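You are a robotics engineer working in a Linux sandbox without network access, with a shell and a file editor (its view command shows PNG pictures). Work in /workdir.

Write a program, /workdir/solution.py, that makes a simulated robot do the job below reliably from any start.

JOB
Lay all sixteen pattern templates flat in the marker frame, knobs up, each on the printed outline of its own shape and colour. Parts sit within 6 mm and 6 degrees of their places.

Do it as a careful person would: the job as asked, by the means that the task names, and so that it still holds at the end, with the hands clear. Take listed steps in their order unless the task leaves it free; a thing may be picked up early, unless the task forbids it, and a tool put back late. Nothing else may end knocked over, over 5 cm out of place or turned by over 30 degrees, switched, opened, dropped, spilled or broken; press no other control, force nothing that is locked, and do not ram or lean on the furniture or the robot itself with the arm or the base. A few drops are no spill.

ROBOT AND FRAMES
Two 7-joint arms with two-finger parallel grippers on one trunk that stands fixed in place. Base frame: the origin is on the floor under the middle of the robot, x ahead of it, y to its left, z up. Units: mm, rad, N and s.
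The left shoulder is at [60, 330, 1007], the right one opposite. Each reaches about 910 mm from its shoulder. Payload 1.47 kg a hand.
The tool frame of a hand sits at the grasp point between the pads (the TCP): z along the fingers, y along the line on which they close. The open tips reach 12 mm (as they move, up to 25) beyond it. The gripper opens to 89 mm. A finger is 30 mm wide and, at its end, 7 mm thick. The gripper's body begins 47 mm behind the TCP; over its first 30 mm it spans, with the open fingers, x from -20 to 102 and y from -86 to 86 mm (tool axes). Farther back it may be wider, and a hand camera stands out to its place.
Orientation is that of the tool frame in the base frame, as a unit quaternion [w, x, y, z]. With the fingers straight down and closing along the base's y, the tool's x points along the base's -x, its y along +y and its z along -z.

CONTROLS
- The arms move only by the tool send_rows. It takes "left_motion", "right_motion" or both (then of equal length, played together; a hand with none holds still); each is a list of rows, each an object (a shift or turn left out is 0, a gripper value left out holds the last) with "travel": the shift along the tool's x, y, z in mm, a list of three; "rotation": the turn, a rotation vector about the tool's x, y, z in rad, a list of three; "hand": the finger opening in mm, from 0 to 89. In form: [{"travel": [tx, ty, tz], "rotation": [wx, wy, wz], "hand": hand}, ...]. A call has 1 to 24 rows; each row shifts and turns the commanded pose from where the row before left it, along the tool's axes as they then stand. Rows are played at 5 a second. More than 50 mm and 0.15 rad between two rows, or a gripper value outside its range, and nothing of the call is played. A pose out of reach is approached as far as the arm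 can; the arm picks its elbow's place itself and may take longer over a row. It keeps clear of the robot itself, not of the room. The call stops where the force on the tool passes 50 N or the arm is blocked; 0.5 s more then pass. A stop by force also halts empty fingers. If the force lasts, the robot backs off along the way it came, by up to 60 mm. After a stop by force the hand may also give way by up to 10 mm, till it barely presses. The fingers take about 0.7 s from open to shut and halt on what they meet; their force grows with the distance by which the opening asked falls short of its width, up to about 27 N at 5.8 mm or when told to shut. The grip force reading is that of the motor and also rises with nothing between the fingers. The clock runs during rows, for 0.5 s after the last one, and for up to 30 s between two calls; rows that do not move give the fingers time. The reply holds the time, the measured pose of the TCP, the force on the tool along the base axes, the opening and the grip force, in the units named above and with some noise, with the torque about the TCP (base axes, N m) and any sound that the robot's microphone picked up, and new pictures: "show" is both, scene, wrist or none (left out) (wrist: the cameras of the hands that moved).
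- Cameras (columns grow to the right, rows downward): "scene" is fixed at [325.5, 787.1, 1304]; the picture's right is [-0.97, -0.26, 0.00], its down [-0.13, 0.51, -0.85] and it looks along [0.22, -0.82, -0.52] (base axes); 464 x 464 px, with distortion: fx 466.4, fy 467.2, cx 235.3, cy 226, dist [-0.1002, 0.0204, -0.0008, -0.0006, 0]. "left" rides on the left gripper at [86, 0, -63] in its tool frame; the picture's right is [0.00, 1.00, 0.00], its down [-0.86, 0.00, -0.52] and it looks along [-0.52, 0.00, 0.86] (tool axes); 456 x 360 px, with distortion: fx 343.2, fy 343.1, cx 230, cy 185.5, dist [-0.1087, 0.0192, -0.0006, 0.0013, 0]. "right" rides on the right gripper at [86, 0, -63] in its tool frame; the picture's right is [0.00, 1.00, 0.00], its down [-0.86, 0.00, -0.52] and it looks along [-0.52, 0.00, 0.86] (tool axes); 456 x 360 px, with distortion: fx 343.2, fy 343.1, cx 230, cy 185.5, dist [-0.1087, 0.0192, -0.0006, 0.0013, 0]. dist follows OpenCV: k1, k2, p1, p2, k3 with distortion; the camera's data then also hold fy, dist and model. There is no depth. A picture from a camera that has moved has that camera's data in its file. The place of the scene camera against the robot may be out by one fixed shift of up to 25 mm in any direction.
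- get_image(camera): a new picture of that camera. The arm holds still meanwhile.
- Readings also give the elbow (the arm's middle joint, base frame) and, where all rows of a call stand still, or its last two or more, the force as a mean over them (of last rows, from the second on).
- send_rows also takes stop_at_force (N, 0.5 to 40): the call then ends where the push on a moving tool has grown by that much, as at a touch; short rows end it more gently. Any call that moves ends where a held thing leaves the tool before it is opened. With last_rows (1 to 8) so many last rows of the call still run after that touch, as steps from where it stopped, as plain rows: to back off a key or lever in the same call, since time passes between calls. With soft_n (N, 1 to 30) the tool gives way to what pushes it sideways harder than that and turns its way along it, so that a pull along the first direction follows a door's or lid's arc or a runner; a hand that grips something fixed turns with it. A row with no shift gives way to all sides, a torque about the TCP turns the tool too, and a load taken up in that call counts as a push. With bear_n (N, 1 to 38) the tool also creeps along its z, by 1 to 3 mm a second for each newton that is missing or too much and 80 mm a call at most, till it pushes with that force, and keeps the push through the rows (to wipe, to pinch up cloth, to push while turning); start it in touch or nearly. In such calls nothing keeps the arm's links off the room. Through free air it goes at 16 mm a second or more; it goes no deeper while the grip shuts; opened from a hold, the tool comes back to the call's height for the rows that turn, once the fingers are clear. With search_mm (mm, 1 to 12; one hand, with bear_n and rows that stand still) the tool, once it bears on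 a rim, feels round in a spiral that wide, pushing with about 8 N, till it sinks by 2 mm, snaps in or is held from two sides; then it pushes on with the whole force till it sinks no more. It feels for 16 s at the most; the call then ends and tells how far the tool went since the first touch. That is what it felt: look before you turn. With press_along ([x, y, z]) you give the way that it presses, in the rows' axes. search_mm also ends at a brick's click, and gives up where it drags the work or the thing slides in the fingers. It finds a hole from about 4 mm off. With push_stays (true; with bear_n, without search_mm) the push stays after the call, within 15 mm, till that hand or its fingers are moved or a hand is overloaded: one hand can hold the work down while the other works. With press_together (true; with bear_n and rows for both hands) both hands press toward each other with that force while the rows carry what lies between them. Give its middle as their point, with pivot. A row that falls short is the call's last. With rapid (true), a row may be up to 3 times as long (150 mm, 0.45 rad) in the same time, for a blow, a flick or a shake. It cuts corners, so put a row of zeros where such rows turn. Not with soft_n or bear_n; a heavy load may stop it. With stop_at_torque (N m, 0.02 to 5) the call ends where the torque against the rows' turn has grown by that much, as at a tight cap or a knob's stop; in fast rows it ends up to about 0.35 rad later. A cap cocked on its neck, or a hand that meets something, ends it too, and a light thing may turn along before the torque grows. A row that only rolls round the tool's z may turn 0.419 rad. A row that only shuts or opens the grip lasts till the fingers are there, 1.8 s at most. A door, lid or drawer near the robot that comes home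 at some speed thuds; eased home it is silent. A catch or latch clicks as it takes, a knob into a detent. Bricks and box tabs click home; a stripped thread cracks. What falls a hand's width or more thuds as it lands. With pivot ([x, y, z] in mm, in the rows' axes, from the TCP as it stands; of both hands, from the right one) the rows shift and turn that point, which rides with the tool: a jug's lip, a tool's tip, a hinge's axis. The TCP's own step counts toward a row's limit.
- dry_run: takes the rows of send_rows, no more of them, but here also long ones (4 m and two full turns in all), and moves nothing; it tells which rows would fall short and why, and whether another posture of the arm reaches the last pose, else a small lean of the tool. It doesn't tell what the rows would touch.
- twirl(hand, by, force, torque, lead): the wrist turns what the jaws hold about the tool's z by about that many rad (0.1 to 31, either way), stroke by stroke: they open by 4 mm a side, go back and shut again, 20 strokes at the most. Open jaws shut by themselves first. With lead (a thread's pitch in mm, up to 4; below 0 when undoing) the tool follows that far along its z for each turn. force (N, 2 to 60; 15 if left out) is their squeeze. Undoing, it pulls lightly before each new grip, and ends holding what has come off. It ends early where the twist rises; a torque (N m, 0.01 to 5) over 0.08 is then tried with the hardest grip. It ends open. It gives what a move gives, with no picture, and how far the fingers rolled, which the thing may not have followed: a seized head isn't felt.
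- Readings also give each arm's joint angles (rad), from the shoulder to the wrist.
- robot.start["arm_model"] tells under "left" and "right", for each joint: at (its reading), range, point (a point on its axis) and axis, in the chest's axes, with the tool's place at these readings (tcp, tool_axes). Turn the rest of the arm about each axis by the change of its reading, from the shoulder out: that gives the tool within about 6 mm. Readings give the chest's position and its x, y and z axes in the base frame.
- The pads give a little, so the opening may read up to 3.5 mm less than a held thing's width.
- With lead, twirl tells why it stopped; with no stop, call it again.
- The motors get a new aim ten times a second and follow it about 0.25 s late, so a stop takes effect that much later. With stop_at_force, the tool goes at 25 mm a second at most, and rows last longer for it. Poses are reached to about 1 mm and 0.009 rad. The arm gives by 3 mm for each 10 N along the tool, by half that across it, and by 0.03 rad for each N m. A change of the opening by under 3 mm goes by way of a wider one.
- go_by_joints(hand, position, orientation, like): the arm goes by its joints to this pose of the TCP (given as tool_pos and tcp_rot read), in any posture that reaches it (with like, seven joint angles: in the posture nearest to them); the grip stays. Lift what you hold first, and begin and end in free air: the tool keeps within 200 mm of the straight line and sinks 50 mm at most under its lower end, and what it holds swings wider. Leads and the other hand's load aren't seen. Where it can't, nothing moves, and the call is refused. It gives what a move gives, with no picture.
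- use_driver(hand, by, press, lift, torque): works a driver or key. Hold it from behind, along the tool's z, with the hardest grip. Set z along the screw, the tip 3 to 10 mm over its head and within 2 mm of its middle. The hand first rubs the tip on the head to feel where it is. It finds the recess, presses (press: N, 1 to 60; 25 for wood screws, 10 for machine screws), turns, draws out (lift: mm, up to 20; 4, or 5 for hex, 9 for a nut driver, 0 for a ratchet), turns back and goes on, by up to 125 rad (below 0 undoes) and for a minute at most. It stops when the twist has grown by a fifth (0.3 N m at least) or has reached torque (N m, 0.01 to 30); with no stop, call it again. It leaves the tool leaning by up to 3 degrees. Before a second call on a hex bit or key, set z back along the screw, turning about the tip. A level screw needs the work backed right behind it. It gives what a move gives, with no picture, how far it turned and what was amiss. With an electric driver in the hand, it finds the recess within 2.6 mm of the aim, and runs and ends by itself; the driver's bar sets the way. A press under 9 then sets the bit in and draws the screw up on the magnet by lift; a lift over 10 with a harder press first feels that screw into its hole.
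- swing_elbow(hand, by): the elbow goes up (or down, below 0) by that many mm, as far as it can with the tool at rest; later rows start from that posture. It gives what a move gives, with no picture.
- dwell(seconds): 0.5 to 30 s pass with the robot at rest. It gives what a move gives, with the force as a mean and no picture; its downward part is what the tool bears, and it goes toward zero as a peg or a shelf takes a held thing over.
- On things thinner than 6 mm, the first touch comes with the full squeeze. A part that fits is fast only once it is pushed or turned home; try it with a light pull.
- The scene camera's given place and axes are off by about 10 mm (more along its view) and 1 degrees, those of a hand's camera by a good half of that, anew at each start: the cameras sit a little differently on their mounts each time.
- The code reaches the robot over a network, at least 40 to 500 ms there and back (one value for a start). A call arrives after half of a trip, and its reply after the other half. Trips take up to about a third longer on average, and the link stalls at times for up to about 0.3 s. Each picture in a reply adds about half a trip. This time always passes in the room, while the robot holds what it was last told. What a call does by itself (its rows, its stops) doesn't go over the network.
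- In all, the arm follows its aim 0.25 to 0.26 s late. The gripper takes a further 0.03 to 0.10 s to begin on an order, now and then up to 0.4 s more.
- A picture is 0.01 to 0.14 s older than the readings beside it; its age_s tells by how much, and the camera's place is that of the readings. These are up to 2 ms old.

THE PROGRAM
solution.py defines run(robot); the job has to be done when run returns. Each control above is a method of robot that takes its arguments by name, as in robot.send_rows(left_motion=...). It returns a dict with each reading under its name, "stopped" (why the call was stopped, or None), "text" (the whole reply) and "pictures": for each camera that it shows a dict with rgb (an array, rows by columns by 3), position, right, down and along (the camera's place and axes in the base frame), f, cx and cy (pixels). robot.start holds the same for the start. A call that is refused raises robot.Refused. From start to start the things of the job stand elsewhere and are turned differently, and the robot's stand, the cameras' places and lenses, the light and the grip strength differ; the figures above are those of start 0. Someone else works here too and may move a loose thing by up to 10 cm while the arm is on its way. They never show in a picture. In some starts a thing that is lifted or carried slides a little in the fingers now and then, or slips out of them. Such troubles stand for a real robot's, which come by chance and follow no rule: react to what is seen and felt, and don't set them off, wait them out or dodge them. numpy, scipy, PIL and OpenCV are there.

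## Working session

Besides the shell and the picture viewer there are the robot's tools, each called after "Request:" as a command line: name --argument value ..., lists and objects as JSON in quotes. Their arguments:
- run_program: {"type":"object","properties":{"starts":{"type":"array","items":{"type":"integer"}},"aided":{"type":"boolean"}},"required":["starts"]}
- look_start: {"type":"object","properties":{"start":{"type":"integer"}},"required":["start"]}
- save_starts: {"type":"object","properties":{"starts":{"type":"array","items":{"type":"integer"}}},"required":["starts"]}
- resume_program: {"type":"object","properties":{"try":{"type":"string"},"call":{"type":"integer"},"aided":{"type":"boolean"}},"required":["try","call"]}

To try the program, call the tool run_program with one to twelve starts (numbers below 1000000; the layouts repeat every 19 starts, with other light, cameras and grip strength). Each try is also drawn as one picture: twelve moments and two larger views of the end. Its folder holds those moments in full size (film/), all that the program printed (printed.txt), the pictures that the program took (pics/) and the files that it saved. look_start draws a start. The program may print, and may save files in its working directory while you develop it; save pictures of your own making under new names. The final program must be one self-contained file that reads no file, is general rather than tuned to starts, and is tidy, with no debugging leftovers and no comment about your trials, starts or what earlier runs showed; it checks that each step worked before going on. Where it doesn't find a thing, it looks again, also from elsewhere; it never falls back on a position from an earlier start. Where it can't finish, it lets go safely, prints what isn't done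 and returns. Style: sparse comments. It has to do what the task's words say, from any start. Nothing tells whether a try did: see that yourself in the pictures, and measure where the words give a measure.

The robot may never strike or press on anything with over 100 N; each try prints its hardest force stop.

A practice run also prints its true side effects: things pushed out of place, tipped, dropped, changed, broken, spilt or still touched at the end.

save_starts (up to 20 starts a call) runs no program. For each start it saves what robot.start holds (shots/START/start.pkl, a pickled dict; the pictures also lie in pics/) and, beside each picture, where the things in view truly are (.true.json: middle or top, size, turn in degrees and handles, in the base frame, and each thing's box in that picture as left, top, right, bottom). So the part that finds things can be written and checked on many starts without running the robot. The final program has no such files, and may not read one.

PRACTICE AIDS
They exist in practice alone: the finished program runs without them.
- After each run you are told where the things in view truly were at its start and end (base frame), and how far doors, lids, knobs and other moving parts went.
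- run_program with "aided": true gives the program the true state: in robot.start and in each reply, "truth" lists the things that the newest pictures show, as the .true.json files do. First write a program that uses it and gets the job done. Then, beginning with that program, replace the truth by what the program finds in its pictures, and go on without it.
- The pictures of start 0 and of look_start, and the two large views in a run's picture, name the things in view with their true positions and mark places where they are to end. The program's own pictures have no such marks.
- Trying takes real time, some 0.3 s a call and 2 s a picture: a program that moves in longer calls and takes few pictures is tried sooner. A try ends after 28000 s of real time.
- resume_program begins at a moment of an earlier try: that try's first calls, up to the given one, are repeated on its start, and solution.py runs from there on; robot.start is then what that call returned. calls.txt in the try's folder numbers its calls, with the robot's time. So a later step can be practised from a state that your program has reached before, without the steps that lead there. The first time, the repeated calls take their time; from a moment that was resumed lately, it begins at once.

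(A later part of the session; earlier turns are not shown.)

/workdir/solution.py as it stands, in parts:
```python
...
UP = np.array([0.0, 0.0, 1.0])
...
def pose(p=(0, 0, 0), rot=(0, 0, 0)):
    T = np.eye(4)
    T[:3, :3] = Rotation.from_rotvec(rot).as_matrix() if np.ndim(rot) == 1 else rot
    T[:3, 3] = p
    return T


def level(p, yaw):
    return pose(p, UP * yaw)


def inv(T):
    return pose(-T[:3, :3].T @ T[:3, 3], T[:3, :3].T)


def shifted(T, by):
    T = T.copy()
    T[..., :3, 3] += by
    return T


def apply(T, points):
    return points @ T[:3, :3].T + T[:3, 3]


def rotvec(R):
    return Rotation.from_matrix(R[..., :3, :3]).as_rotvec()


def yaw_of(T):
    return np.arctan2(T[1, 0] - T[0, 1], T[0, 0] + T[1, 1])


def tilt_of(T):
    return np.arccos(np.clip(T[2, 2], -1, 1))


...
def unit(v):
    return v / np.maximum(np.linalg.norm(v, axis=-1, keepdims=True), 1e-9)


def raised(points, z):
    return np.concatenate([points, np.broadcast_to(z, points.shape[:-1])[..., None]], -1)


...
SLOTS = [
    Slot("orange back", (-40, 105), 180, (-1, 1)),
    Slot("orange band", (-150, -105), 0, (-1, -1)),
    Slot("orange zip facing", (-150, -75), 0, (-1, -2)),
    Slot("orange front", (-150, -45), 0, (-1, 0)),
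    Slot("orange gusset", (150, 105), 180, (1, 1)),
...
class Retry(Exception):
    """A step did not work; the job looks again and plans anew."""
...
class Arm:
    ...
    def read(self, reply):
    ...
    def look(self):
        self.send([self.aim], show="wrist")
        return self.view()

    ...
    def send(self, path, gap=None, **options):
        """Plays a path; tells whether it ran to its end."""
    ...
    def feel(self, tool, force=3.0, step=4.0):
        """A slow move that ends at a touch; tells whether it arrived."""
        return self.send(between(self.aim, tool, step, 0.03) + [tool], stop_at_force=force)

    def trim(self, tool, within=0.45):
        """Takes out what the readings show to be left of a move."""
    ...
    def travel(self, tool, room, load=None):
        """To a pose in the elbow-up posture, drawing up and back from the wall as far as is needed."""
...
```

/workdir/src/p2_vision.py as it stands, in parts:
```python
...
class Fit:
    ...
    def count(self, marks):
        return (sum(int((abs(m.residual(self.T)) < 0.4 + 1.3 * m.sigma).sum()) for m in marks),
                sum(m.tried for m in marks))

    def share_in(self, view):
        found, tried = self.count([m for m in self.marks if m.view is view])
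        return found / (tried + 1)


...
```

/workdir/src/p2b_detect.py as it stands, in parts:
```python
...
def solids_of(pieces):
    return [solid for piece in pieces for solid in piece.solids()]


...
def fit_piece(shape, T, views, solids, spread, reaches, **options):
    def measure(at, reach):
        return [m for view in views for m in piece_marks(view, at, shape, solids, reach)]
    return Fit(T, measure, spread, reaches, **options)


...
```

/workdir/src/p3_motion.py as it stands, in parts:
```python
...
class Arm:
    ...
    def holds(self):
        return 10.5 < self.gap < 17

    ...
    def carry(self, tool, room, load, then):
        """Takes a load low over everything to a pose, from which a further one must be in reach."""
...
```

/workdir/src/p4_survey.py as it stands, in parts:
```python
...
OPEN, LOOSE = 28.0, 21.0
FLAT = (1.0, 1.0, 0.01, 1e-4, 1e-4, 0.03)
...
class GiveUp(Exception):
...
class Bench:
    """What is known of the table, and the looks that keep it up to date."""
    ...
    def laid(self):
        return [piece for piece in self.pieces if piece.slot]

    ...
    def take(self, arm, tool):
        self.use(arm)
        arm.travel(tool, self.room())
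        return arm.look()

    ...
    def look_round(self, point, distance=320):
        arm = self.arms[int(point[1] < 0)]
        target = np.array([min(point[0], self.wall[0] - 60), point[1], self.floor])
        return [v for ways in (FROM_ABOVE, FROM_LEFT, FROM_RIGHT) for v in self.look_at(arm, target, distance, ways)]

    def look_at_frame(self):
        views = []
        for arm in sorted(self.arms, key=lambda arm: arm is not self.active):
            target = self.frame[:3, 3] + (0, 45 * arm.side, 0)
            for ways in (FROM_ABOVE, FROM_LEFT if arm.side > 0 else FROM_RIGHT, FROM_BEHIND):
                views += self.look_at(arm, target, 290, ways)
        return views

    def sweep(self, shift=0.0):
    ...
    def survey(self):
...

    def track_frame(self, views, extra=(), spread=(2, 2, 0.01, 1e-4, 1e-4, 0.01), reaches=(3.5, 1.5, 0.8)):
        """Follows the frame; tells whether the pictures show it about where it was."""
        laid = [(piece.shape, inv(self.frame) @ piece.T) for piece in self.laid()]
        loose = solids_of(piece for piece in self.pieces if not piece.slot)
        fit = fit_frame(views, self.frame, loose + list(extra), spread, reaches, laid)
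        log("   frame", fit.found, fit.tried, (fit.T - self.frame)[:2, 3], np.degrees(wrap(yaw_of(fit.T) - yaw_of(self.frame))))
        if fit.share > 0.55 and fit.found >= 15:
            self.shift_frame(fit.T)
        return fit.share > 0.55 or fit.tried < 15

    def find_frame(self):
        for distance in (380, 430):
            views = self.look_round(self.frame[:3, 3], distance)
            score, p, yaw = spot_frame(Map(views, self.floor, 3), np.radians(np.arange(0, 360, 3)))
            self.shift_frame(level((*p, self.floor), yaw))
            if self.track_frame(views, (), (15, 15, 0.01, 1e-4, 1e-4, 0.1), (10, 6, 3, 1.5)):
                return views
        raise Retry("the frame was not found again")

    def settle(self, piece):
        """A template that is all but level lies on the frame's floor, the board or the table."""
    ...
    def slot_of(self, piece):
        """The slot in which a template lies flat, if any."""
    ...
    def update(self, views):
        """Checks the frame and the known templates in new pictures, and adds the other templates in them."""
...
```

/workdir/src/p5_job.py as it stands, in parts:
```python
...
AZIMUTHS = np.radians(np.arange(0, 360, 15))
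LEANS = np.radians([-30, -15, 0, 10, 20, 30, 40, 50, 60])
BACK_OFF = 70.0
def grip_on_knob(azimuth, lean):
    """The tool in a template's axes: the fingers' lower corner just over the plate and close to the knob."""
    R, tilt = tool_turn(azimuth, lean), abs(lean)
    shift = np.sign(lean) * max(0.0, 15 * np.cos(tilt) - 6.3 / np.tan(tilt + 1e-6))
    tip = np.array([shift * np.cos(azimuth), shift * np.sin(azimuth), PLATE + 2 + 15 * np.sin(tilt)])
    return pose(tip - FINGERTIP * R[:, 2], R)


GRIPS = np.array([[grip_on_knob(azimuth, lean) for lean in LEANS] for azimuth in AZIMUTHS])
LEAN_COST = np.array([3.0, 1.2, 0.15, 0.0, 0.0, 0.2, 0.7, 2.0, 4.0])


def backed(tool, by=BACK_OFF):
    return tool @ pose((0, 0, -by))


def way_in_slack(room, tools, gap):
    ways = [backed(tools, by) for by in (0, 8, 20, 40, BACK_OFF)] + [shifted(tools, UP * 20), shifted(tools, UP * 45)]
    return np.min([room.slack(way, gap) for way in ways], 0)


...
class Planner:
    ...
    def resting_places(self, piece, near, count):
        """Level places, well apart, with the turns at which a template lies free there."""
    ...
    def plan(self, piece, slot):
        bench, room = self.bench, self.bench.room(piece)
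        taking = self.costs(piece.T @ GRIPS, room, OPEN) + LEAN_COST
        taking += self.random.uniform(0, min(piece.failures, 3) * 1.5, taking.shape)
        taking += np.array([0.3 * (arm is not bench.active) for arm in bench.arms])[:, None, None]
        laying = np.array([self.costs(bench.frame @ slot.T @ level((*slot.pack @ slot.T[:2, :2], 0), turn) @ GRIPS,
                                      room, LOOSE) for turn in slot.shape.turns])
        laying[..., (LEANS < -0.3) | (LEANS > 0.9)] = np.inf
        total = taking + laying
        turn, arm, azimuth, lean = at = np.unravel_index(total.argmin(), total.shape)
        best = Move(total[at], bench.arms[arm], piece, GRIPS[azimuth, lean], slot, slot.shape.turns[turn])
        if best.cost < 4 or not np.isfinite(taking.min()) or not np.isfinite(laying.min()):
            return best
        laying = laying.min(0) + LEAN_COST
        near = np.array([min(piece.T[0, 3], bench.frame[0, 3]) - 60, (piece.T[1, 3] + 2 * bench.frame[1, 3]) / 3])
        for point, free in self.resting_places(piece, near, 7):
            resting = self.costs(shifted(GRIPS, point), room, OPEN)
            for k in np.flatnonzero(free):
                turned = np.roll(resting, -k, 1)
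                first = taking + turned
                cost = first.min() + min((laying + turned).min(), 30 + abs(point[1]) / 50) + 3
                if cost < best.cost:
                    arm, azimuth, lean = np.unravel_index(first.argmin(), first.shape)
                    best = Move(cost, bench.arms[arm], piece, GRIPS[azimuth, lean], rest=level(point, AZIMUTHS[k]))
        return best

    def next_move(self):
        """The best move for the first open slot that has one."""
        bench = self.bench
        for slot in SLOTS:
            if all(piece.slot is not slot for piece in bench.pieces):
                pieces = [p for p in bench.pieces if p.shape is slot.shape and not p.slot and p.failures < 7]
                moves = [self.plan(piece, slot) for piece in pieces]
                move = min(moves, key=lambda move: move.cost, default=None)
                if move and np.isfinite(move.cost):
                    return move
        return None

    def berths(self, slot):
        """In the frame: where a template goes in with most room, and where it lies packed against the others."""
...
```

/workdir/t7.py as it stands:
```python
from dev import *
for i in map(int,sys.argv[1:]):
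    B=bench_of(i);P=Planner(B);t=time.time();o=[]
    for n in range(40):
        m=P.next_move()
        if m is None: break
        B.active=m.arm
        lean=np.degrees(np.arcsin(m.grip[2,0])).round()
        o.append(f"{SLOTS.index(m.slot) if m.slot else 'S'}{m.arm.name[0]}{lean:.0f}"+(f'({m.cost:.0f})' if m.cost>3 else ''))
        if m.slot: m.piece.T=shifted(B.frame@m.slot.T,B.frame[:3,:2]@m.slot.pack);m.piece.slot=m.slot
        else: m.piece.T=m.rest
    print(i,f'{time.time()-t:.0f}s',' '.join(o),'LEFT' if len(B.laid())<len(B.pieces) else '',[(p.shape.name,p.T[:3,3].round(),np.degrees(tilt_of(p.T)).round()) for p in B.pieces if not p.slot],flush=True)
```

```bash
cd /workdir; python - <<'E'
s=open('src/p5_job.py').read()
def rep(a,b):
    global s
    assert s.count(a)==1,a
    s=s.replace(a,b)
rep("[-30, -15, 0, 10, 20, 30, 40, 50, 60]","[-60, -45, -30, -15, 0, 10, 20, 30, 40, 50, 60, 72]")
rep("np.sign(lean) * max(0.0, 15 * np.cos(tilt) - 6.3 / np.tan(tilt + 1e-6))","np.sign(lean) * 15 * np.cos(tilt) * np.clip(tilt / 0.68 - 0.25, 0, 1.6)")
rep('''LEAN_COST = np.array([3.0, 1.2, 0.15, 0.0, 0.0, 0.2, 0.7, 2.0, 4.0])
''','''LEAN_COST = np.array([9.0, 6.0, 3.0, 1.2, 0.15, 0.0, 0.0, 0.2, 0.7, 2.0, 4.0, 7.0])
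# Held more aslant than this, a template is set down edge first.
RESTING = np.clip(np.arange(len(LEANS)), 2, 9)
''')
rep("turned = np.roll(resting, -k, 1)\n                first = taking + turned\n","turned = np.roll(resting, -k, 1)\n                first = taking + turned[..., RESTING]\n")
open('src/p5_job.py','w').write(s)
E
cat > src/p6_run.py <<'E'


# ---------------------------------------------------------------- the job

class Job:
    def __init__(self, robot):
        self.bench = Bench(robot)
        self.planner = Planner(self.bench)
        self.held = None
        self.doubt = []

    def follow_hand(self, arm, piece):
        piece.T = arm.tool @ self.held

    def load(self, piece):
        return apply(self.held, np.vstack([solid.corners for solid in piece.shape.solids(np.eye(4))]))

    def lift_height(self, tool, piece):
        return self.bench.room(piece).top + 9 - apply(tool, self.load(piece))[:, 2].min()

    def check_place(self, piece, view):
        """Measures a template from close by, together with the earlier pictures while they agree."""
        bench, solids = self.bench, self.bench.solids(piece)
        for views, spread in (([view] + piece.views[:3], (3, 3, 5, 0.1, 0.1, 0.1)), ([view], (6, 6, 1, 0.03, 0.03, 0.2))):
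            fit = fit_piece(piece.shape, piece.T, views, solids, spread, (6, 3, 1.5, 0.8))
            log("   place", fit.found, fit.tried, fit.share_in(view), (fit.T - piece.T)[:3, 3], np.degrees(tilt_of(fit.T)))
            if fit.share_in(view) > 0.65 and fit.share > 0.6:
                piece.T, piece.views = fit.T, views
                bench.settle(piece)
                return
        raise Retry("the template is not where it was")

    def pick(self, arm, piece, grip):
        bench = self.bench
        self.check_place(piece, bench.take(arm, backed(piece.T @ grip)))
        tool = piece.T @ grip
        if way_in_slack(bench.room(piece), tool[None], OPEN)[0] < -3:
            raise Retry("no room for the fingers")
        arm.move(backed(tool), backed(tool, 32))
        arm.trim(backed(tool, 32), 1.2)
        if not arm.feel(backed(tool, 6)) or not arm.feel(tool, step=2.0):
            log("   touched", (inv(tool) @ arm.tool)[:3, 3])
            if (inv(tool) @ arm.tool)[2, 3] < -4.5:
                raise Retry("the fingers met something above the template")
            arm.move(shifted(arm.aim, UP * 1.5))
        arm.grip(0)
        log("   gripped", arm.gap, (inv(tool) @ arm.tool)[:3, 3])
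        if not arm.holds():
            raise Retry("the fingers missed the knob")
        self.held = squared(inv(arm.tool) @ piece.T)
        piece.slot, piece.views = None, []
        up = shifted(arm.aim, UP * self.lift_height(arm.aim, piece))
        arm.move(shifted(arm.aim, (-1, 0, 8)), shifted(up, (-4, 0, 0)))

    def check_grip(self, arm, piece, view):
        """Measures how the template sits in the fingers."""
        if not arm.holds():
            raise Retry("the template left the fingers")
        solids = [s for s in self.bench.solids(piece) if s.colour]
        T = arm.tool @ self.held
        axes = T[:3, :3].T @ np.column_stack([np.cross(arm.tool[:3, 1], T[:3, 2]), arm.tool[:3, 1], T[:3, 2]])
        fits = [fit_piece(piece.shape, T, [view], solids, spread, reaches, axes=axes) for spread, reaches in (
            ((0.7, 0.25, 0.15, 0.002, 0.004, 0.02), (2.5, 1.2, 0.7)),
            ((3, 0.3, 3, 0.004, 0.1, 0.15), (8, 4, 2, 1, 0.7)))]
        for fit in fits:
            d = inv(T) @ fit.T
            log("   grip", fit.found, fit.tried, axes.T @ d[:3, 3], np.degrees(axes.T @ rotvec(d)))
        fit = fits[1] if fits[1].share > fits[0].share + 0.08 else fits[0]
        if fit.share < 0.5 or fit.found < 8:
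            raise Retry("the template was not seen in the fingers")
        self.held = inv(arm.tool) @ fit.T
        self.follow_hand(arm, piece)

    def bring(self, arm, piece, target):
        tool = target @ inv(self.held)
        hover = shifted(tool, UP * self.lift_height(tool, piece))
        self.doubt.append(hover[:3, 3])
        arm.carry(hover, self.bench.room(piece), self.load(piece), tool)
        if not arm.holds():
            raise Retry("the template left the fingers")

    def release(self, arm, piece, gap):
        self.follow_hand(arm, piece)
        self.held = None
        arm.grip(gap)
        tool = arm.aim
        arm.move(backed(tool, 12), backed(tool, 30), backed(tool))
        arm.send([arm.aim], OPEN, show="wrist")
        return arm.view()

    def insert(self, arm, piece, entry, rest):
        """Lowers a template between its neighbours and packs it; tells whether it came down on the floor."""
        def tool(place, height):
            return shifted(self.bench.frame @ place, UP * height) @ inv(self.held)

        def report(name, place):
            d = inv(self.bench.frame @ place) @ arm.tool @ self.held
            log("   " + name, d[:3, 3], np.degrees(rotvec(d)), arm.force)

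        if not arm.feel(tool(entry, 9)):
            report("blocked high", entry)
            return False
        arm.trim(tool(entry, 8.5))
        report("over", entry)
        if not arm.feel(tool(entry, 2), 2.0, 1.2):
            report("blocked", entry)
            return (arm.tool @ self.held)[2, 3] - self.bench.floor < 1.3
        arm.feel(tool(rest, 2), 2.0, 0.8)
        report("packed", rest)
        touched = not arm.feel(shifted(arm.aim, UP * -6), 3.0, 1.0)
        report("down", rest)
        return touched and (arm.tool @ self.held)[2, 3] - self.bench.floor < 1.3

    def lay(self, arm, piece, slot, turn):
        bench, turn = self.bench, level((0, 0, 0), turn)
        self.bring(arm, piece, bench.frame @ slot.T @ turn)
        for attempt in range(4):
            view = arm.look()
            self.check_grip(arm, piece, view)
            if not bench.track_frame([view], piece.solids(), piece):
                raise Retry("the frame is not where it was")
            entry, rest = (place @ turn for place in self.planner.berths(slot))
            entry = shifted(entry, (*self.planner.random.normal(0, 0.3 * attempt, 2), 0))
            tool = bench.frame @ entry @ inv(self.held)
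            if way_in_slack(bench.room(piece), tool[None], LOOSE)[0] < -8:
                raise Retry("no room for the fingers in the frame")
            arm.move(shifted(tool, UP * (arm.aim[2, 3] - tool[2, 3])))
            if self.insert(arm, piece, entry, rest):
                break
            arm.move(shifted(arm.aim, UP * self.lift_height(arm.aim, piece)))
        else:
            raise Retry("the template did not go in")
        view = self.release(arm, piece, LOOSE)
        piece.T = level((*piece.T[:2, 3], bench.floor), yaw_of(piece.T))
        bench.track_frame([view])
        fit = fit_piece(piece.shape, piece.T, [view], bench.solids(piece), FLAT, (2.5, 1.2, 0.7))
        log("   lies", fit.found, fit.tried, (inv(bench.frame @ rest) @ fit.T)[:3, 3], np.degrees(yaw_of(inv(bench.frame @ rest) @ fit.T)))
        piece.T, piece.views = fit.T, [view]
        piece.slot = bench.slot_of(piece)
        if fit.share < 0.55 or piece.slot is not slot:
            raise Retry("the template does not lie on its outline")
        for other in bench.laid():
            if other is not piece and np.linalg.norm((other.T - piece.T)[:2, 3]) < 110:
                fit = fit_piece(other.shape, other.T, [view], bench.solids(other), np.multiply(FLAT, 0.2), (1.5, 0.7))
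                other.T = fit.T if fit.share > 0.6 else other.T

    def set_down(self, arm, piece, rest):
        """Sets a template down at a free place; tells whether it did."""
        grip = inv(self.held)
        lean = np.arctan2(grip[2, 0], -grip[2, 2])
        target = rest @ pose(rot=grip[:3, 1] * (np.clip(lean, *LEANS[RESTING[[0, -1]]]) - lean))
        target[2, 3] += rest[2, 3] - apply(target, raised(piece.shape.outline, 0.0))[:, 2].min()
        self.bring(arm, piece, target)
        tool = target @ grip
        if arm.feel(shifted(tool, UP * 5)):
            arm.feel(shifted(tool, UP * -8), 3.0, 1.5)
        log("   set down", (arm.tool - tool)[:3, 3])
        if arm.tool[2, 3] > tool[2, 3] + 9:
            arm.move(shifted(arm.aim, UP * self.lift_height(arm.aim, piece)))
            return False
        view = self.release(arm, piece, OPEN)
        piece.T = level((*piece.T[:2, 3], rest[2, 3]), yaw_of(piece.T))
        self.check_place(piece, view)
        return True

    def put_aside(self, arm, piece):
        """Frees the hand: at a free place if one can be reached, else gently where it is."""
        bench = self.bench
        try:
            arm.move(shifted(arm.aim, UP * max(0, self.lift_height(arm.aim, piece))))
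            for rest in self.planner.ways_to_rest(arm, piece, self.held)[:3]:
                if self.set_down(arm, piece, rest):
                    return
        except Retry as trouble:
            log("  while putting aside:", trouble)
        if self.held is not None and arm.holds():
            arm.feel(shifted(arm.aim, UP * (bench.table + 20 - arm.aim[2, 3])), step=3.0)
            self.release(arm, piece, OPEN)

    def recover(self, arm, piece):
        """After a step that failed: frees the hand, draws it back and looks again."""
        bench = self.bench
        if self.held is not None and arm.holds():
            self.put_aside(arm, piece)
        if self.held is not None:
            self.follow_hand(arm, piece)
            self.held = None
        arm.grip(OPEN)
        if arm.tool[2, 3] < bench.floor + 70:
            arm.move(backed(arm.aim, 15), backed(arm.aim, 55))
        log("  looking round", piece.T[:3, 3])
        bench.update(bench.look_round(piece.T[:3, 3]))

    def make(self, move):
        arm, piece = move.arm, move.piece
        log(piece.shape.name, arm.name, "slot", SLOTS.index(move.slot) if move.slot else move.rest[:3, 3], "lean", np.degrees(np.arcsin(move.grip[2, 0])), "cost", move.cost)
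        try:
            self.pick(arm, piece, move.grip)
            if move.slot:
                self.lay(arm, piece, move.slot, move.turn)
            else:
                piece.failures += 0.5
                if not self.set_down(arm, piece, move.rest):
                    raise Retry("the resting place is taken")
        except Retry as trouble:
            log("  TROUBLE:", trouble)
            piece.failures += 1
            self.recover(arm, piece)

    def open_slots(self):
        return [slot for slot in SLOTS if all(piece.slot is not slot for piece in self.bench.pieces)]

    def work(self):
        bench, sweeps = self.bench, 0
        bench.survey()
        for _ in range(90):
            try:
                if not self.open_slots():
                    bench.update(bench.look_at_frame())
                    if not self.open_slots():
                        return
                move = self.planner.next_move(patient=sweeps < 2)
                if move:
                    self.make(move)
                elif sweeps < 5:
                    sweeps += 1
                    log("SWEEP")
                    bench.update(bench.sweep(50.0 * (sweeps % 3 - 1)) + bench.look_at_frame())
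                else:
                    raise GiveUp("no template for them was found within reach")
            except Retry as trouble:
                log("  TROUBLE outside a move:", trouble)
        raise GiveUp("too many steps failed")

    def stand_clear(self):
        for arm in self.bench.arms:
            try:
                if self.held is not None and arm.holds():
                    arm.feel(shifted(arm.aim, UP * (self.bench.table + 20 - arm.aim[2, 3])), step=3.0)
                    arm.grip(OPEN)
                    arm.move(backed(arm.aim))
                if np.linalg.norm(arm.aim[:3, 3] - arm.home[:3, 3]) > 30:
                    arm.travel(arm.home, self.bench.room())
            except Retry as trouble:
                print(f"The {arm.name} arm did not get back to its side: {trouble}.")


def run(robot):
    job = Job(robot)
    try:
        job.work()
        print("All sixteen templates lie flat on their outlines.")
    except (GiveUp, Retry, robot.Refused) as trouble:
        print("Not laid:", ", ".join(slot.shape.name for slot in job.open_slots()), f"({trouble}).")
    job.stand_clear()
E
python - <<'E'
def edit(f,pairs):
    s=open(f).read()
    for a,b in pairs:
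        assert s.count(a)==1,a
        s=s.replace(a,b)
    open(f,'w').write(s)
edit('/workdir/src/p5_job.py',[('''    def next_move(self):
        """The best move for the first open slot that has one."""''','''    def ways_to_rest(self, arm, piece, held):
        """Poses at which a template can be set down with the grip that it is in, the easiest first."""
        room, ways = self.bench.room(piece), []
        for point, free in self.resting_places(piece, np.array([520, arm.tool[1, 3]]), 8):
            rests = np.array([level(point, yaw) for yaw in AZIMUTHS[free]])
            costs = self.costs(rests @ inv(held), room, OPEN)[self.bench.arms.index(arm)]
            ways.append((costs.min() + np.linalg.norm(point - arm.tool[:3, 3]) / 200, rests[costs.argmin()]))
        return [rest for cost, rest in sorted(ways, key=lambda way: way[0]) if np.isfinite(cost)]

    def next_move(self, patient):
        """The best move for the next open slot; unless patient, for a later one if that has none."""'''),
('''                    return move
        return None''','''                    return move
                if patient:
                    break
        return None'''),
('''def backed(''','''def squared(held):
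    """A template's pose in the tool once the pads have centred and squared its knob."""
    z = unit(held[:3, 2] * (1, 0, 1))
    y = unit(np.cross(z, held[:3, 0]))
    knob = apply(held, UP * 16) * (1, 0, 1)
    return pose(knob - 16 * z, np.column_stack([np.cross(y, z), y, z]))


def backed(''')])
edit('/workdir/src/p4_survey.py',[("def track_frame(self, views, extra=(), spread=","def track_frame(self, views, spread="),
("solids_of(piece for piece in self.pieces if not piece.slot)","solids_of(piece for piece in self.pieces if not piece.slot)"),
("loose + list(extra), spread","loose, spread"),("self.track_frame(views, (), (15,","self.track_frame(views, (15,")])
edit('/workdir/src/p6_run.py',[("bench.track_frame([view], piece.solids(), piece)","bench.track_frame([view])"),
("        self.doubt = []\n",""),("        self.doubt.append(hover[:3, 3])\n","")])
edit('/workdir/t7.py',[("next_move()","next_move(False)")])
E
cat > recorder.py <<'E'


import pickle as _pickle, time as _time
_run = run
np.set_printoptions(suppress=True, linewidth=200, precision=2)
_LOG = []
def log(*a):
    _LOG.append(f'{len(REC.log)} ' + ' '.join(str(np.round(x, 2) if isinstance(x, (float, np.floating, np.ndarray)) else x) for x in a))
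    if 'TROUBLE' in _LOG[-1] or 'SWEEP' in _LOG[-1]: print(_LOG[-1][:150])
class _Rec:
    def __init__(s, robot):
        s._r = robot; s.log = []; s.start = robot.start; s.Refused = robot.Refused
    def __getattr__(s, k):
        f = getattr(s._r, k)
        def call(**kw):
            try: r = f(**kw)
            except s._r.Refused as e:
                s.log.append((k, kw, {'refused': str(e), 'pictures': {}})); log('REFUSED', k, e); raise
            s.log.append((k, kw, r))
            if r.get('stopped') and 'stop_at_force' not in kw: log('STOPPED', r['stopped'])
            return r
        return call
def run(robot):
    global REC
    REC = rec = _Rec(robot)
    t = _time.time()
    try: _run(rec)
    finally:
        _pickle.dump(dict(start=robot.start, log=rec.log), open('log.pkl', 'wb'))
        open('log.txt', 'w').write('\n'.join(_LOG) + f'\nreal {_time.time() - t:.0f} s cpu {_time.process_time():.0f}\n')
E
cat > build.sh <<'E'
cd /workdir; cat src/p*.py recorder.py > solution.py; python -c "import solution" && python -m pyflakes solution.py 2>/dev/null
E
sh build.sh; python t7.py 8 0
```

```text
8 12s 0l20 1l10 2r20 3r40 4r10 Sr30(3) 5r10 6r30 7l20 8l20 Sr72(11) 9r10 10r10 11r20 12r30 13r10 14r10 15l40  []
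0 11s 0l10 1l10 2r20 3r10 4r20 5r20 6l20 7l30 8l10 9r50(5) 10r20 11r20 12r10 13r10 14r20 Sr60(7) 15r10  []
```

Request:
run_program --starts '[1]'

```text
start 1: the program ran to its end; ended at 1621 s after 864 calls; force stops 0; side effects: none; picture: runs/010_start1/film.png
truly, at the start (base frame, mm): marker frame middle [504.0, -22.0, 758.0], turned -91.0 degrees; orange back template middle [682.0, 364.0, 763.0], turned 51.0 degrees; orange front template middle [634.0, -269.0, 763.0], turned -91.0 degrees; orange zip facing template middle [362.0, -497.0, 751.0], turned -34.0 degrees; orange band template middle [435.0, 185.0, 763.0], turned -1.0 degrees; teal zip facing template middle [335.0, 217.0, 751.0], turned -93.0 degrees; teal back template middle [652.0, -445.0, 763.0], turned -151.0 degrees; teal front template middle [700.0, 230.0, 761.0], turned -114.0 degrees; teal flap template middle [552.0, -260.0, 763.0], turned -91.0 degrees; teal band template middle [582.0, 219.0, 763.0], turned -91.0 degrees; orange gusset template middle [496.0, 261.0, 763.0], turned -91.0 degrees; orange gusset template middle [474.0, -256.0, 763.0], turned -1.0 degrees; orange flap template middle [507.0, -513.0, 751.0], turned 93.0 degrees; teal gusset template middle [711.0, -174.0, 751.0], turned 8.0 degrees; teal gusset template middle [569.0, 367.0, 763.0], turned 5.0 degrees; orange tab template middle [498.0, 460.0, 751.0], turned 92.0 degrees
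truly, at the end (base frame, mm): marker frame middle [504.0, -22.0, 758.0], turned -91.0 degrees; orange back template middle [567.0, 73.0, 771.0], turned -91.0 degrees; orange front template middle [490.0, 75.0, 771.0], turned 89.0 degrees; orange zip facing template middle [445.0, 75.0, 771.0], turned 88.0 degrees; orange band template middle [415.0, 76.0, 771.0], turned -91.0 degrees; teal zip facing template middle [597.0, -28.0, 771.0], turned -91.0 degrees; teal back template middle [549.0, -27.0, 771.0], turned 89.0 degrees; teal front template middle [487.0, -27.0, 771.0], turned -92.0 degrees; teal flap template middle [444.0, -25.0, 771.0], turned -91.0 degrees; teal band template middle [412.0, -25.0, 771.0], turned 89.0 degrees; orange gusset template middle [563.0, -144.0, 771.0], turned 89.0 degrees; orange gusset template middle [563.0, -104.0, 771.0], turned -91.0 degrees; orange flap template middle [495.0, -123.0, 771.0], turned -91.0 degrees; teal gusset template middle [436.0, -91.0, 771.0], turned -91.0 degrees; teal gusset template middle [434.0, -117.0, 771.0], turned 89.0 degrees; orange tab template middle [415.0, -153.0, 771.0], turned 89.0 degrees
226   TROUBLE: the template did not go in
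282   TROUBLE: the template did not go in
334   TROUBLE: the template did not go in
415   TROUBLE: the template did not go in
443   TROUBLE: stopped in row 22 (left hand): the held thing left the tool; the commanded pose is now the measured one
488   TROUBLE: the template did not go in
766   TROUBLE: the template did not go in
All sixteen templates lie flat on their outlines.
```

```bash
cd /workdir; tail -1 runs/010_start1/log.txt; grep -v found runs/010_start1/log.txt | head -130 | cut -c1-150
```

```text
real 1650 s cpu 54
31 calibration [504.41 -21.5  760.22] 0.23 [5, 5]
67    frame 1948 1963 [-0.05 -0.  ] 0.01
67    not confirmed orange back 73 496
67    not confirmed orange band 3 238
67    not confirmed orange zip facing 4 388
67    not confirmed orange front 34 474
67    not confirmed orange gusset 0 249
67    not confirmed orange gusset 89 390
67    not confirmed orange tab 24 157
67    not confirmed orange tab 27 198
67    not confirmed teal gusset 98 328
67    not confirmed orange flap 63 416
67    not confirmed teal zip facing 136 268
67    not confirmed teal flap 167 366
67    not confirmed teal back 204 423
67    not confirmed teal front 146 348
67 orange back left slot 0 lean 10.0 cost 0.0
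70    place 517 525 0.93 [ 0.03 -0.22 -0.12] 0.32
74    gripped 13.6 [-0.02 -0.17 -0.47]
79    grip 88 94 [ 0.21  0.33 -0.52] [-0.11 -0.27 -0.05]
79    grip 84 94 [ 0.24  0.28 -0.78] [-0.09 -0.1  -0.09]
79    frame 156 156 [-0.6  -0.16] -0.04
79    berths [ 1.5 -1.5] 2.5 [-0.9  0.9] 0.1
82    over [-0.1  -0.22  8.92] [-0.12  0.26 -0.28] [ 0.1  0.5 -0.8]
84    packed [-0.17  0.24  1.61] [ 0.08  0.12 -0.13] [-0.6 -0.3 -0.7]
85    down [ 0.14  0.23 -0.58] [-0.12  0.26 -0.28] [-0.9 -0.1  0.8]
88    frame 218 218 [0.73 0.05] 0.0
88    lies 49 76 [-0.64  1.5   0.  ] 0.14
88 orange band left slot 1 lean 10.0 cost 0.0
91    place 371 385 0.86 [-0.18 -0.03 -0.43] 0.4
95    gripped 14.1 [ 0.35  0.22 -0.31]
99    grip 56 67 [ 0.29  0.21 -0.23] [ 0.02  0.37 -0.13]
99    grip 55 66 [ 0.49  0.02 -0.74] [ 0.12  1.93 -0.26]
99    frame 100 101 [-0.51  0.  ] 0.13
99    berths [1.35 1.5 ] 2.47 [-1.05 -0.9 ] 0.07
101    over [0.47 0.02 9.03] [ 0.24 -0.07  0.  ] [-0.4  0.  -0.2]
103    packed [0.11 0.38 2.13] [ 0.24 -0.07  0.  ] [ 1.  -0.6 -0.1]
104    down [-0.07  0.47 -0.37] [ 0.24  0.05 -0.01] [-0.2  0.9  0.4]
107    frame 253 259 [ 0.18 -0.15] -0.09
107    lies 50 66 [0.22 0.65 0.  ] -0.0
107 orange zip facing right slot 2 lean 10.0 cost 0.3
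111    place 378 394 0.95 [ 0.11 -0.14 -0.39] 0.11
115    gripped 13.9 [ 0.23 -0.11 -0.13]
119    grip 60 79 [ 0.77  0.02 -0.7 ] [-0.01  0.25 -0.11]
119    grip 74 79 [ 0.7 -0.  -1. ] [ 0.    2.39 -0.16]
119    frame 143 176 [-0.01  0.18] -0.02
119    berths [1.5 1.2] 2.45 [-0.9 -1.2] 0.05
124    over [0.05 0.37 8.09] [-0.07 -0.05  0.07] [-0.5  1.   0.4]
126    packed [ 0.61 -0.27  1.69] [-0.07 -0.05  0.07] [ 0.  -0.5 -0.7]
127    down [ 0.41 -0.37 -0.31] [-0.07 -0.05  0.07] [ 1.1 -0.5  1. ]
130    frame 280 293 [ 0.01 -0.01] 0.01
130    lies 67 68 [ 0.21 -0.72 -0.  ] 0.2
130 orange front right slot 3 lean 10.0 cost 0.0
133    place 466 468 0.97 [-0.01  0.   -0.02] 0.31
137    gripped 14.0 [-0.05  0.2   0.03]
143    grip 25 28 [ 0.36 -0.12 -0.02] [0.01 0.21 0.48]
143    grip 26 29 [ 0.6  -0.15 -0.89] [ 0.02 -0.51  0.86]
143    frame 216 252 [-0.06  0.15] -0.01
143    berths [ 0.6 -1.2] 1.52 [-0.9 -0. ] 0.1
145    over [-0.18 -0.4   8.86] [-0.12  0.19  0.04] [-0.4  0.2 -0.4]
147    packed [ 0.1  -0.62  1.86] [-0.12  0.19  0.04] [ 0.2  0.  -0.8]
148    down [-0.2  -0.53 -0.34] [-0.12  0.19  0.04] [0.1 0.3 0.8]
151    frame 238 259 [ 0.02 -0.04] -0.0
151    lies 41 58 [ 0.74 -0.3   0.  ] 1.07
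151 orange gusset right slot 4 lean 10.0 cost 0.0
154    place 417 444 0.95 [-0.04  0.06 -0.42] 0.61
158    gripped 14.4 [ 0.12  0.13 -0.15]
163    grip 71 77 [ 0.12 -0.26 -0.29] [ 0.05 -0.09 -0.1 ]
163    grip 70 77 [ 0.17 -0.24 -0.42] [-0.01 -0.46 -0.23]
163    frame 136 139 [0.58 0.04] 0.02
163    berths [-1.5 -1.5] 2.5 [0.9 0.9] 0.1
165    over [-0.01 -0.36  9.12] [ 0.03 -0.01 -0.02] [ 0.1  0.7 -1.2]
167    packed [-0.21  0.13  2.01] [ 0.08 -0.11 -0.03] [0.1 1.2 0.2]
168    down [-0.11 -0.07 -0.39] [ 0.08 -0.11 -0.03] [-0.6  0.6  0.1]
171    frame 241 244 [-0.27  0.21] 0.01
171    lies 60 64 [-0.27 -0.52 -0.  ] -0.07
171 orange gusset right slot 5 lean 10.0 cost 0.0
174    place 445 446 0.99 [ 0.1  -0.02 -0.22] 0.11
178    gripped 13.6 [-0.74  0.06  0.11]
183    grip 65 70 [-0.3   0.02 -0.05] [-0.01  0.01 -0.26]
183    grip 65 70 [-0.27  0.02 -0.12] [-0.07 -0.03 -0.24]
183    frame 182 202 [-0.27  0.07] -0.05
183    berths [ 0.3 -1.5] 2.43 [1.95 0.9 ] 0.1
188    over [ 0.07 -0.44  8.26] [ 0.05 -0.39 -0.34] [-1.1 -0.5  0.3]
190    packed [ 0.47 -0.3   2.06] [ 0.05 -0.39 -0.34] [ 0.   0.2 -0.8]
191    down [ 0.37 -0.2   0.26] [ 0.05 -0.39 -0.34] [ 0.  -0.6 -0.7]
194    frame 318 332 [ 0.31 -0.2 ] 0.01
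194    lies 53 71 [ 0.15 -0.33 -0.  ] -0.12
194 orange tab left slot 6 lean 10.0 cost 0.3
198    place 224 225 0.98 [-0.1   0.21 -1.27] 0.57
202    gripped 13.8 [ 0.19 -0.35 -0.03]
206    grip 19 23 [-0.32  0.09 -0.03] [ 0.   -0.03 -0.29]
206    grip 21 21 [0.13 0.27 1.88] [-0.03 -7.23  0.33]
206    frame 64 65 [-0.08 -0.07] 0.06
206    berths [-1.5  1.5] 2.5 [ 0.9 -0.9] 0.1
208    over [ 0.27 -0.32  8.47] [-0.01 -0.19  0.01] [-0.3 -0.3  0. ]
209    blocked [ 0.37 -0.12  4.17] [-0.01 -0.19  0.01] [ 0.4 -0.3  0.2]
211    grip 20 21 [0.01 0.11 0.  ] [-0.   -0.02 -0.02]
211    grip 20 21 [-0.27  0.11  1.59] [-0.01 -2.27  0.23]
211    frame 73 74 [ 0.16 -0.02] -0.08
211    berths [-1.5  1.5] 2.5 [ 0.9 -0.9] 0.1
214    over [-0.11  0.06  8.77] [ 0.01 -0.18  0.07] [ 0.1 -0.2  0.7]
215    blocked [-0.47  0.02  4.06] [-0.05 -0.08  0.06] [ 0.2 -0.3  0.6]
217    grip 20 21 [-0.03  0.07  0.01] [ 0.   -0.   -0.05]
217    grip 20 21 [-0.4   0.06  1.75] [-0.01 -2.2   0.08]
217    frame 78 79 [ 0.01 -0.36] 0.02
217    berths [-1.5  1.5] 2.5 [ 0.9 -0.9] 0.1
219    over [-0.11  0.31  8.47] [ 0.1  -0.12  0.01] [-0.1  0.2 -0.5]
220    blocked [0.41 0.86 4.08] [ 0.01 -0.19 -0.1 ] [ 0.5 -0.4  0.8]
222    grip 21 21 [ 0.02 -0.    0.01] [ 0.   -0.01 -0.01]
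222    grip 21 21 [-0.3  -0.01  1.78] [-0.   -2.45  0.22]
222    frame 76 77 [-0.19  0.35] 0.02
222    berths [-1.5  1.5] 2.5 [ 0.9 -0.9] 0.1
224    over [ 0.33 -0.09  8.78] [ 0.01 -0.17 -0.02] [-0.4  0.5  0.4]
225    blocked [0.52 0.12 4.08] [ 0.01 -0.17 -0.02] [ 0.1 -0.6 -0.7]
226   TROUBLE: the template did not go in
232    set down [-0.67  0.59  3.87]
235    place 53 53 0.98 [ 0.47 -0.15 -1.09] 0.39
236   looking round [ 471.94 -124.85  760.22]
243    frame 1783 1808 [ 0.11 -0.21] 0.01
243    laid orange front [-0.18 -0.42  0.24] 1.06 73 79
243    laid orange back [ 1.39 -1.37 -0.67] 2.9 104 104
243    laid orange gusset [-1.02 -1.46 -0.62] 1.25 93 93
243    laid orange gusset [ 1.43  0.58 -0.13] 1.68 202 210
243    not confirmed orange tab 15 115
243    not confirmed orange tab 6 123
243    not confirmed teal gusset 45 167
243    not confirmed teal gusset 76 207
243    not confirmed orange flap 19 166
243    not confirmed teal zip facing 32 156
```

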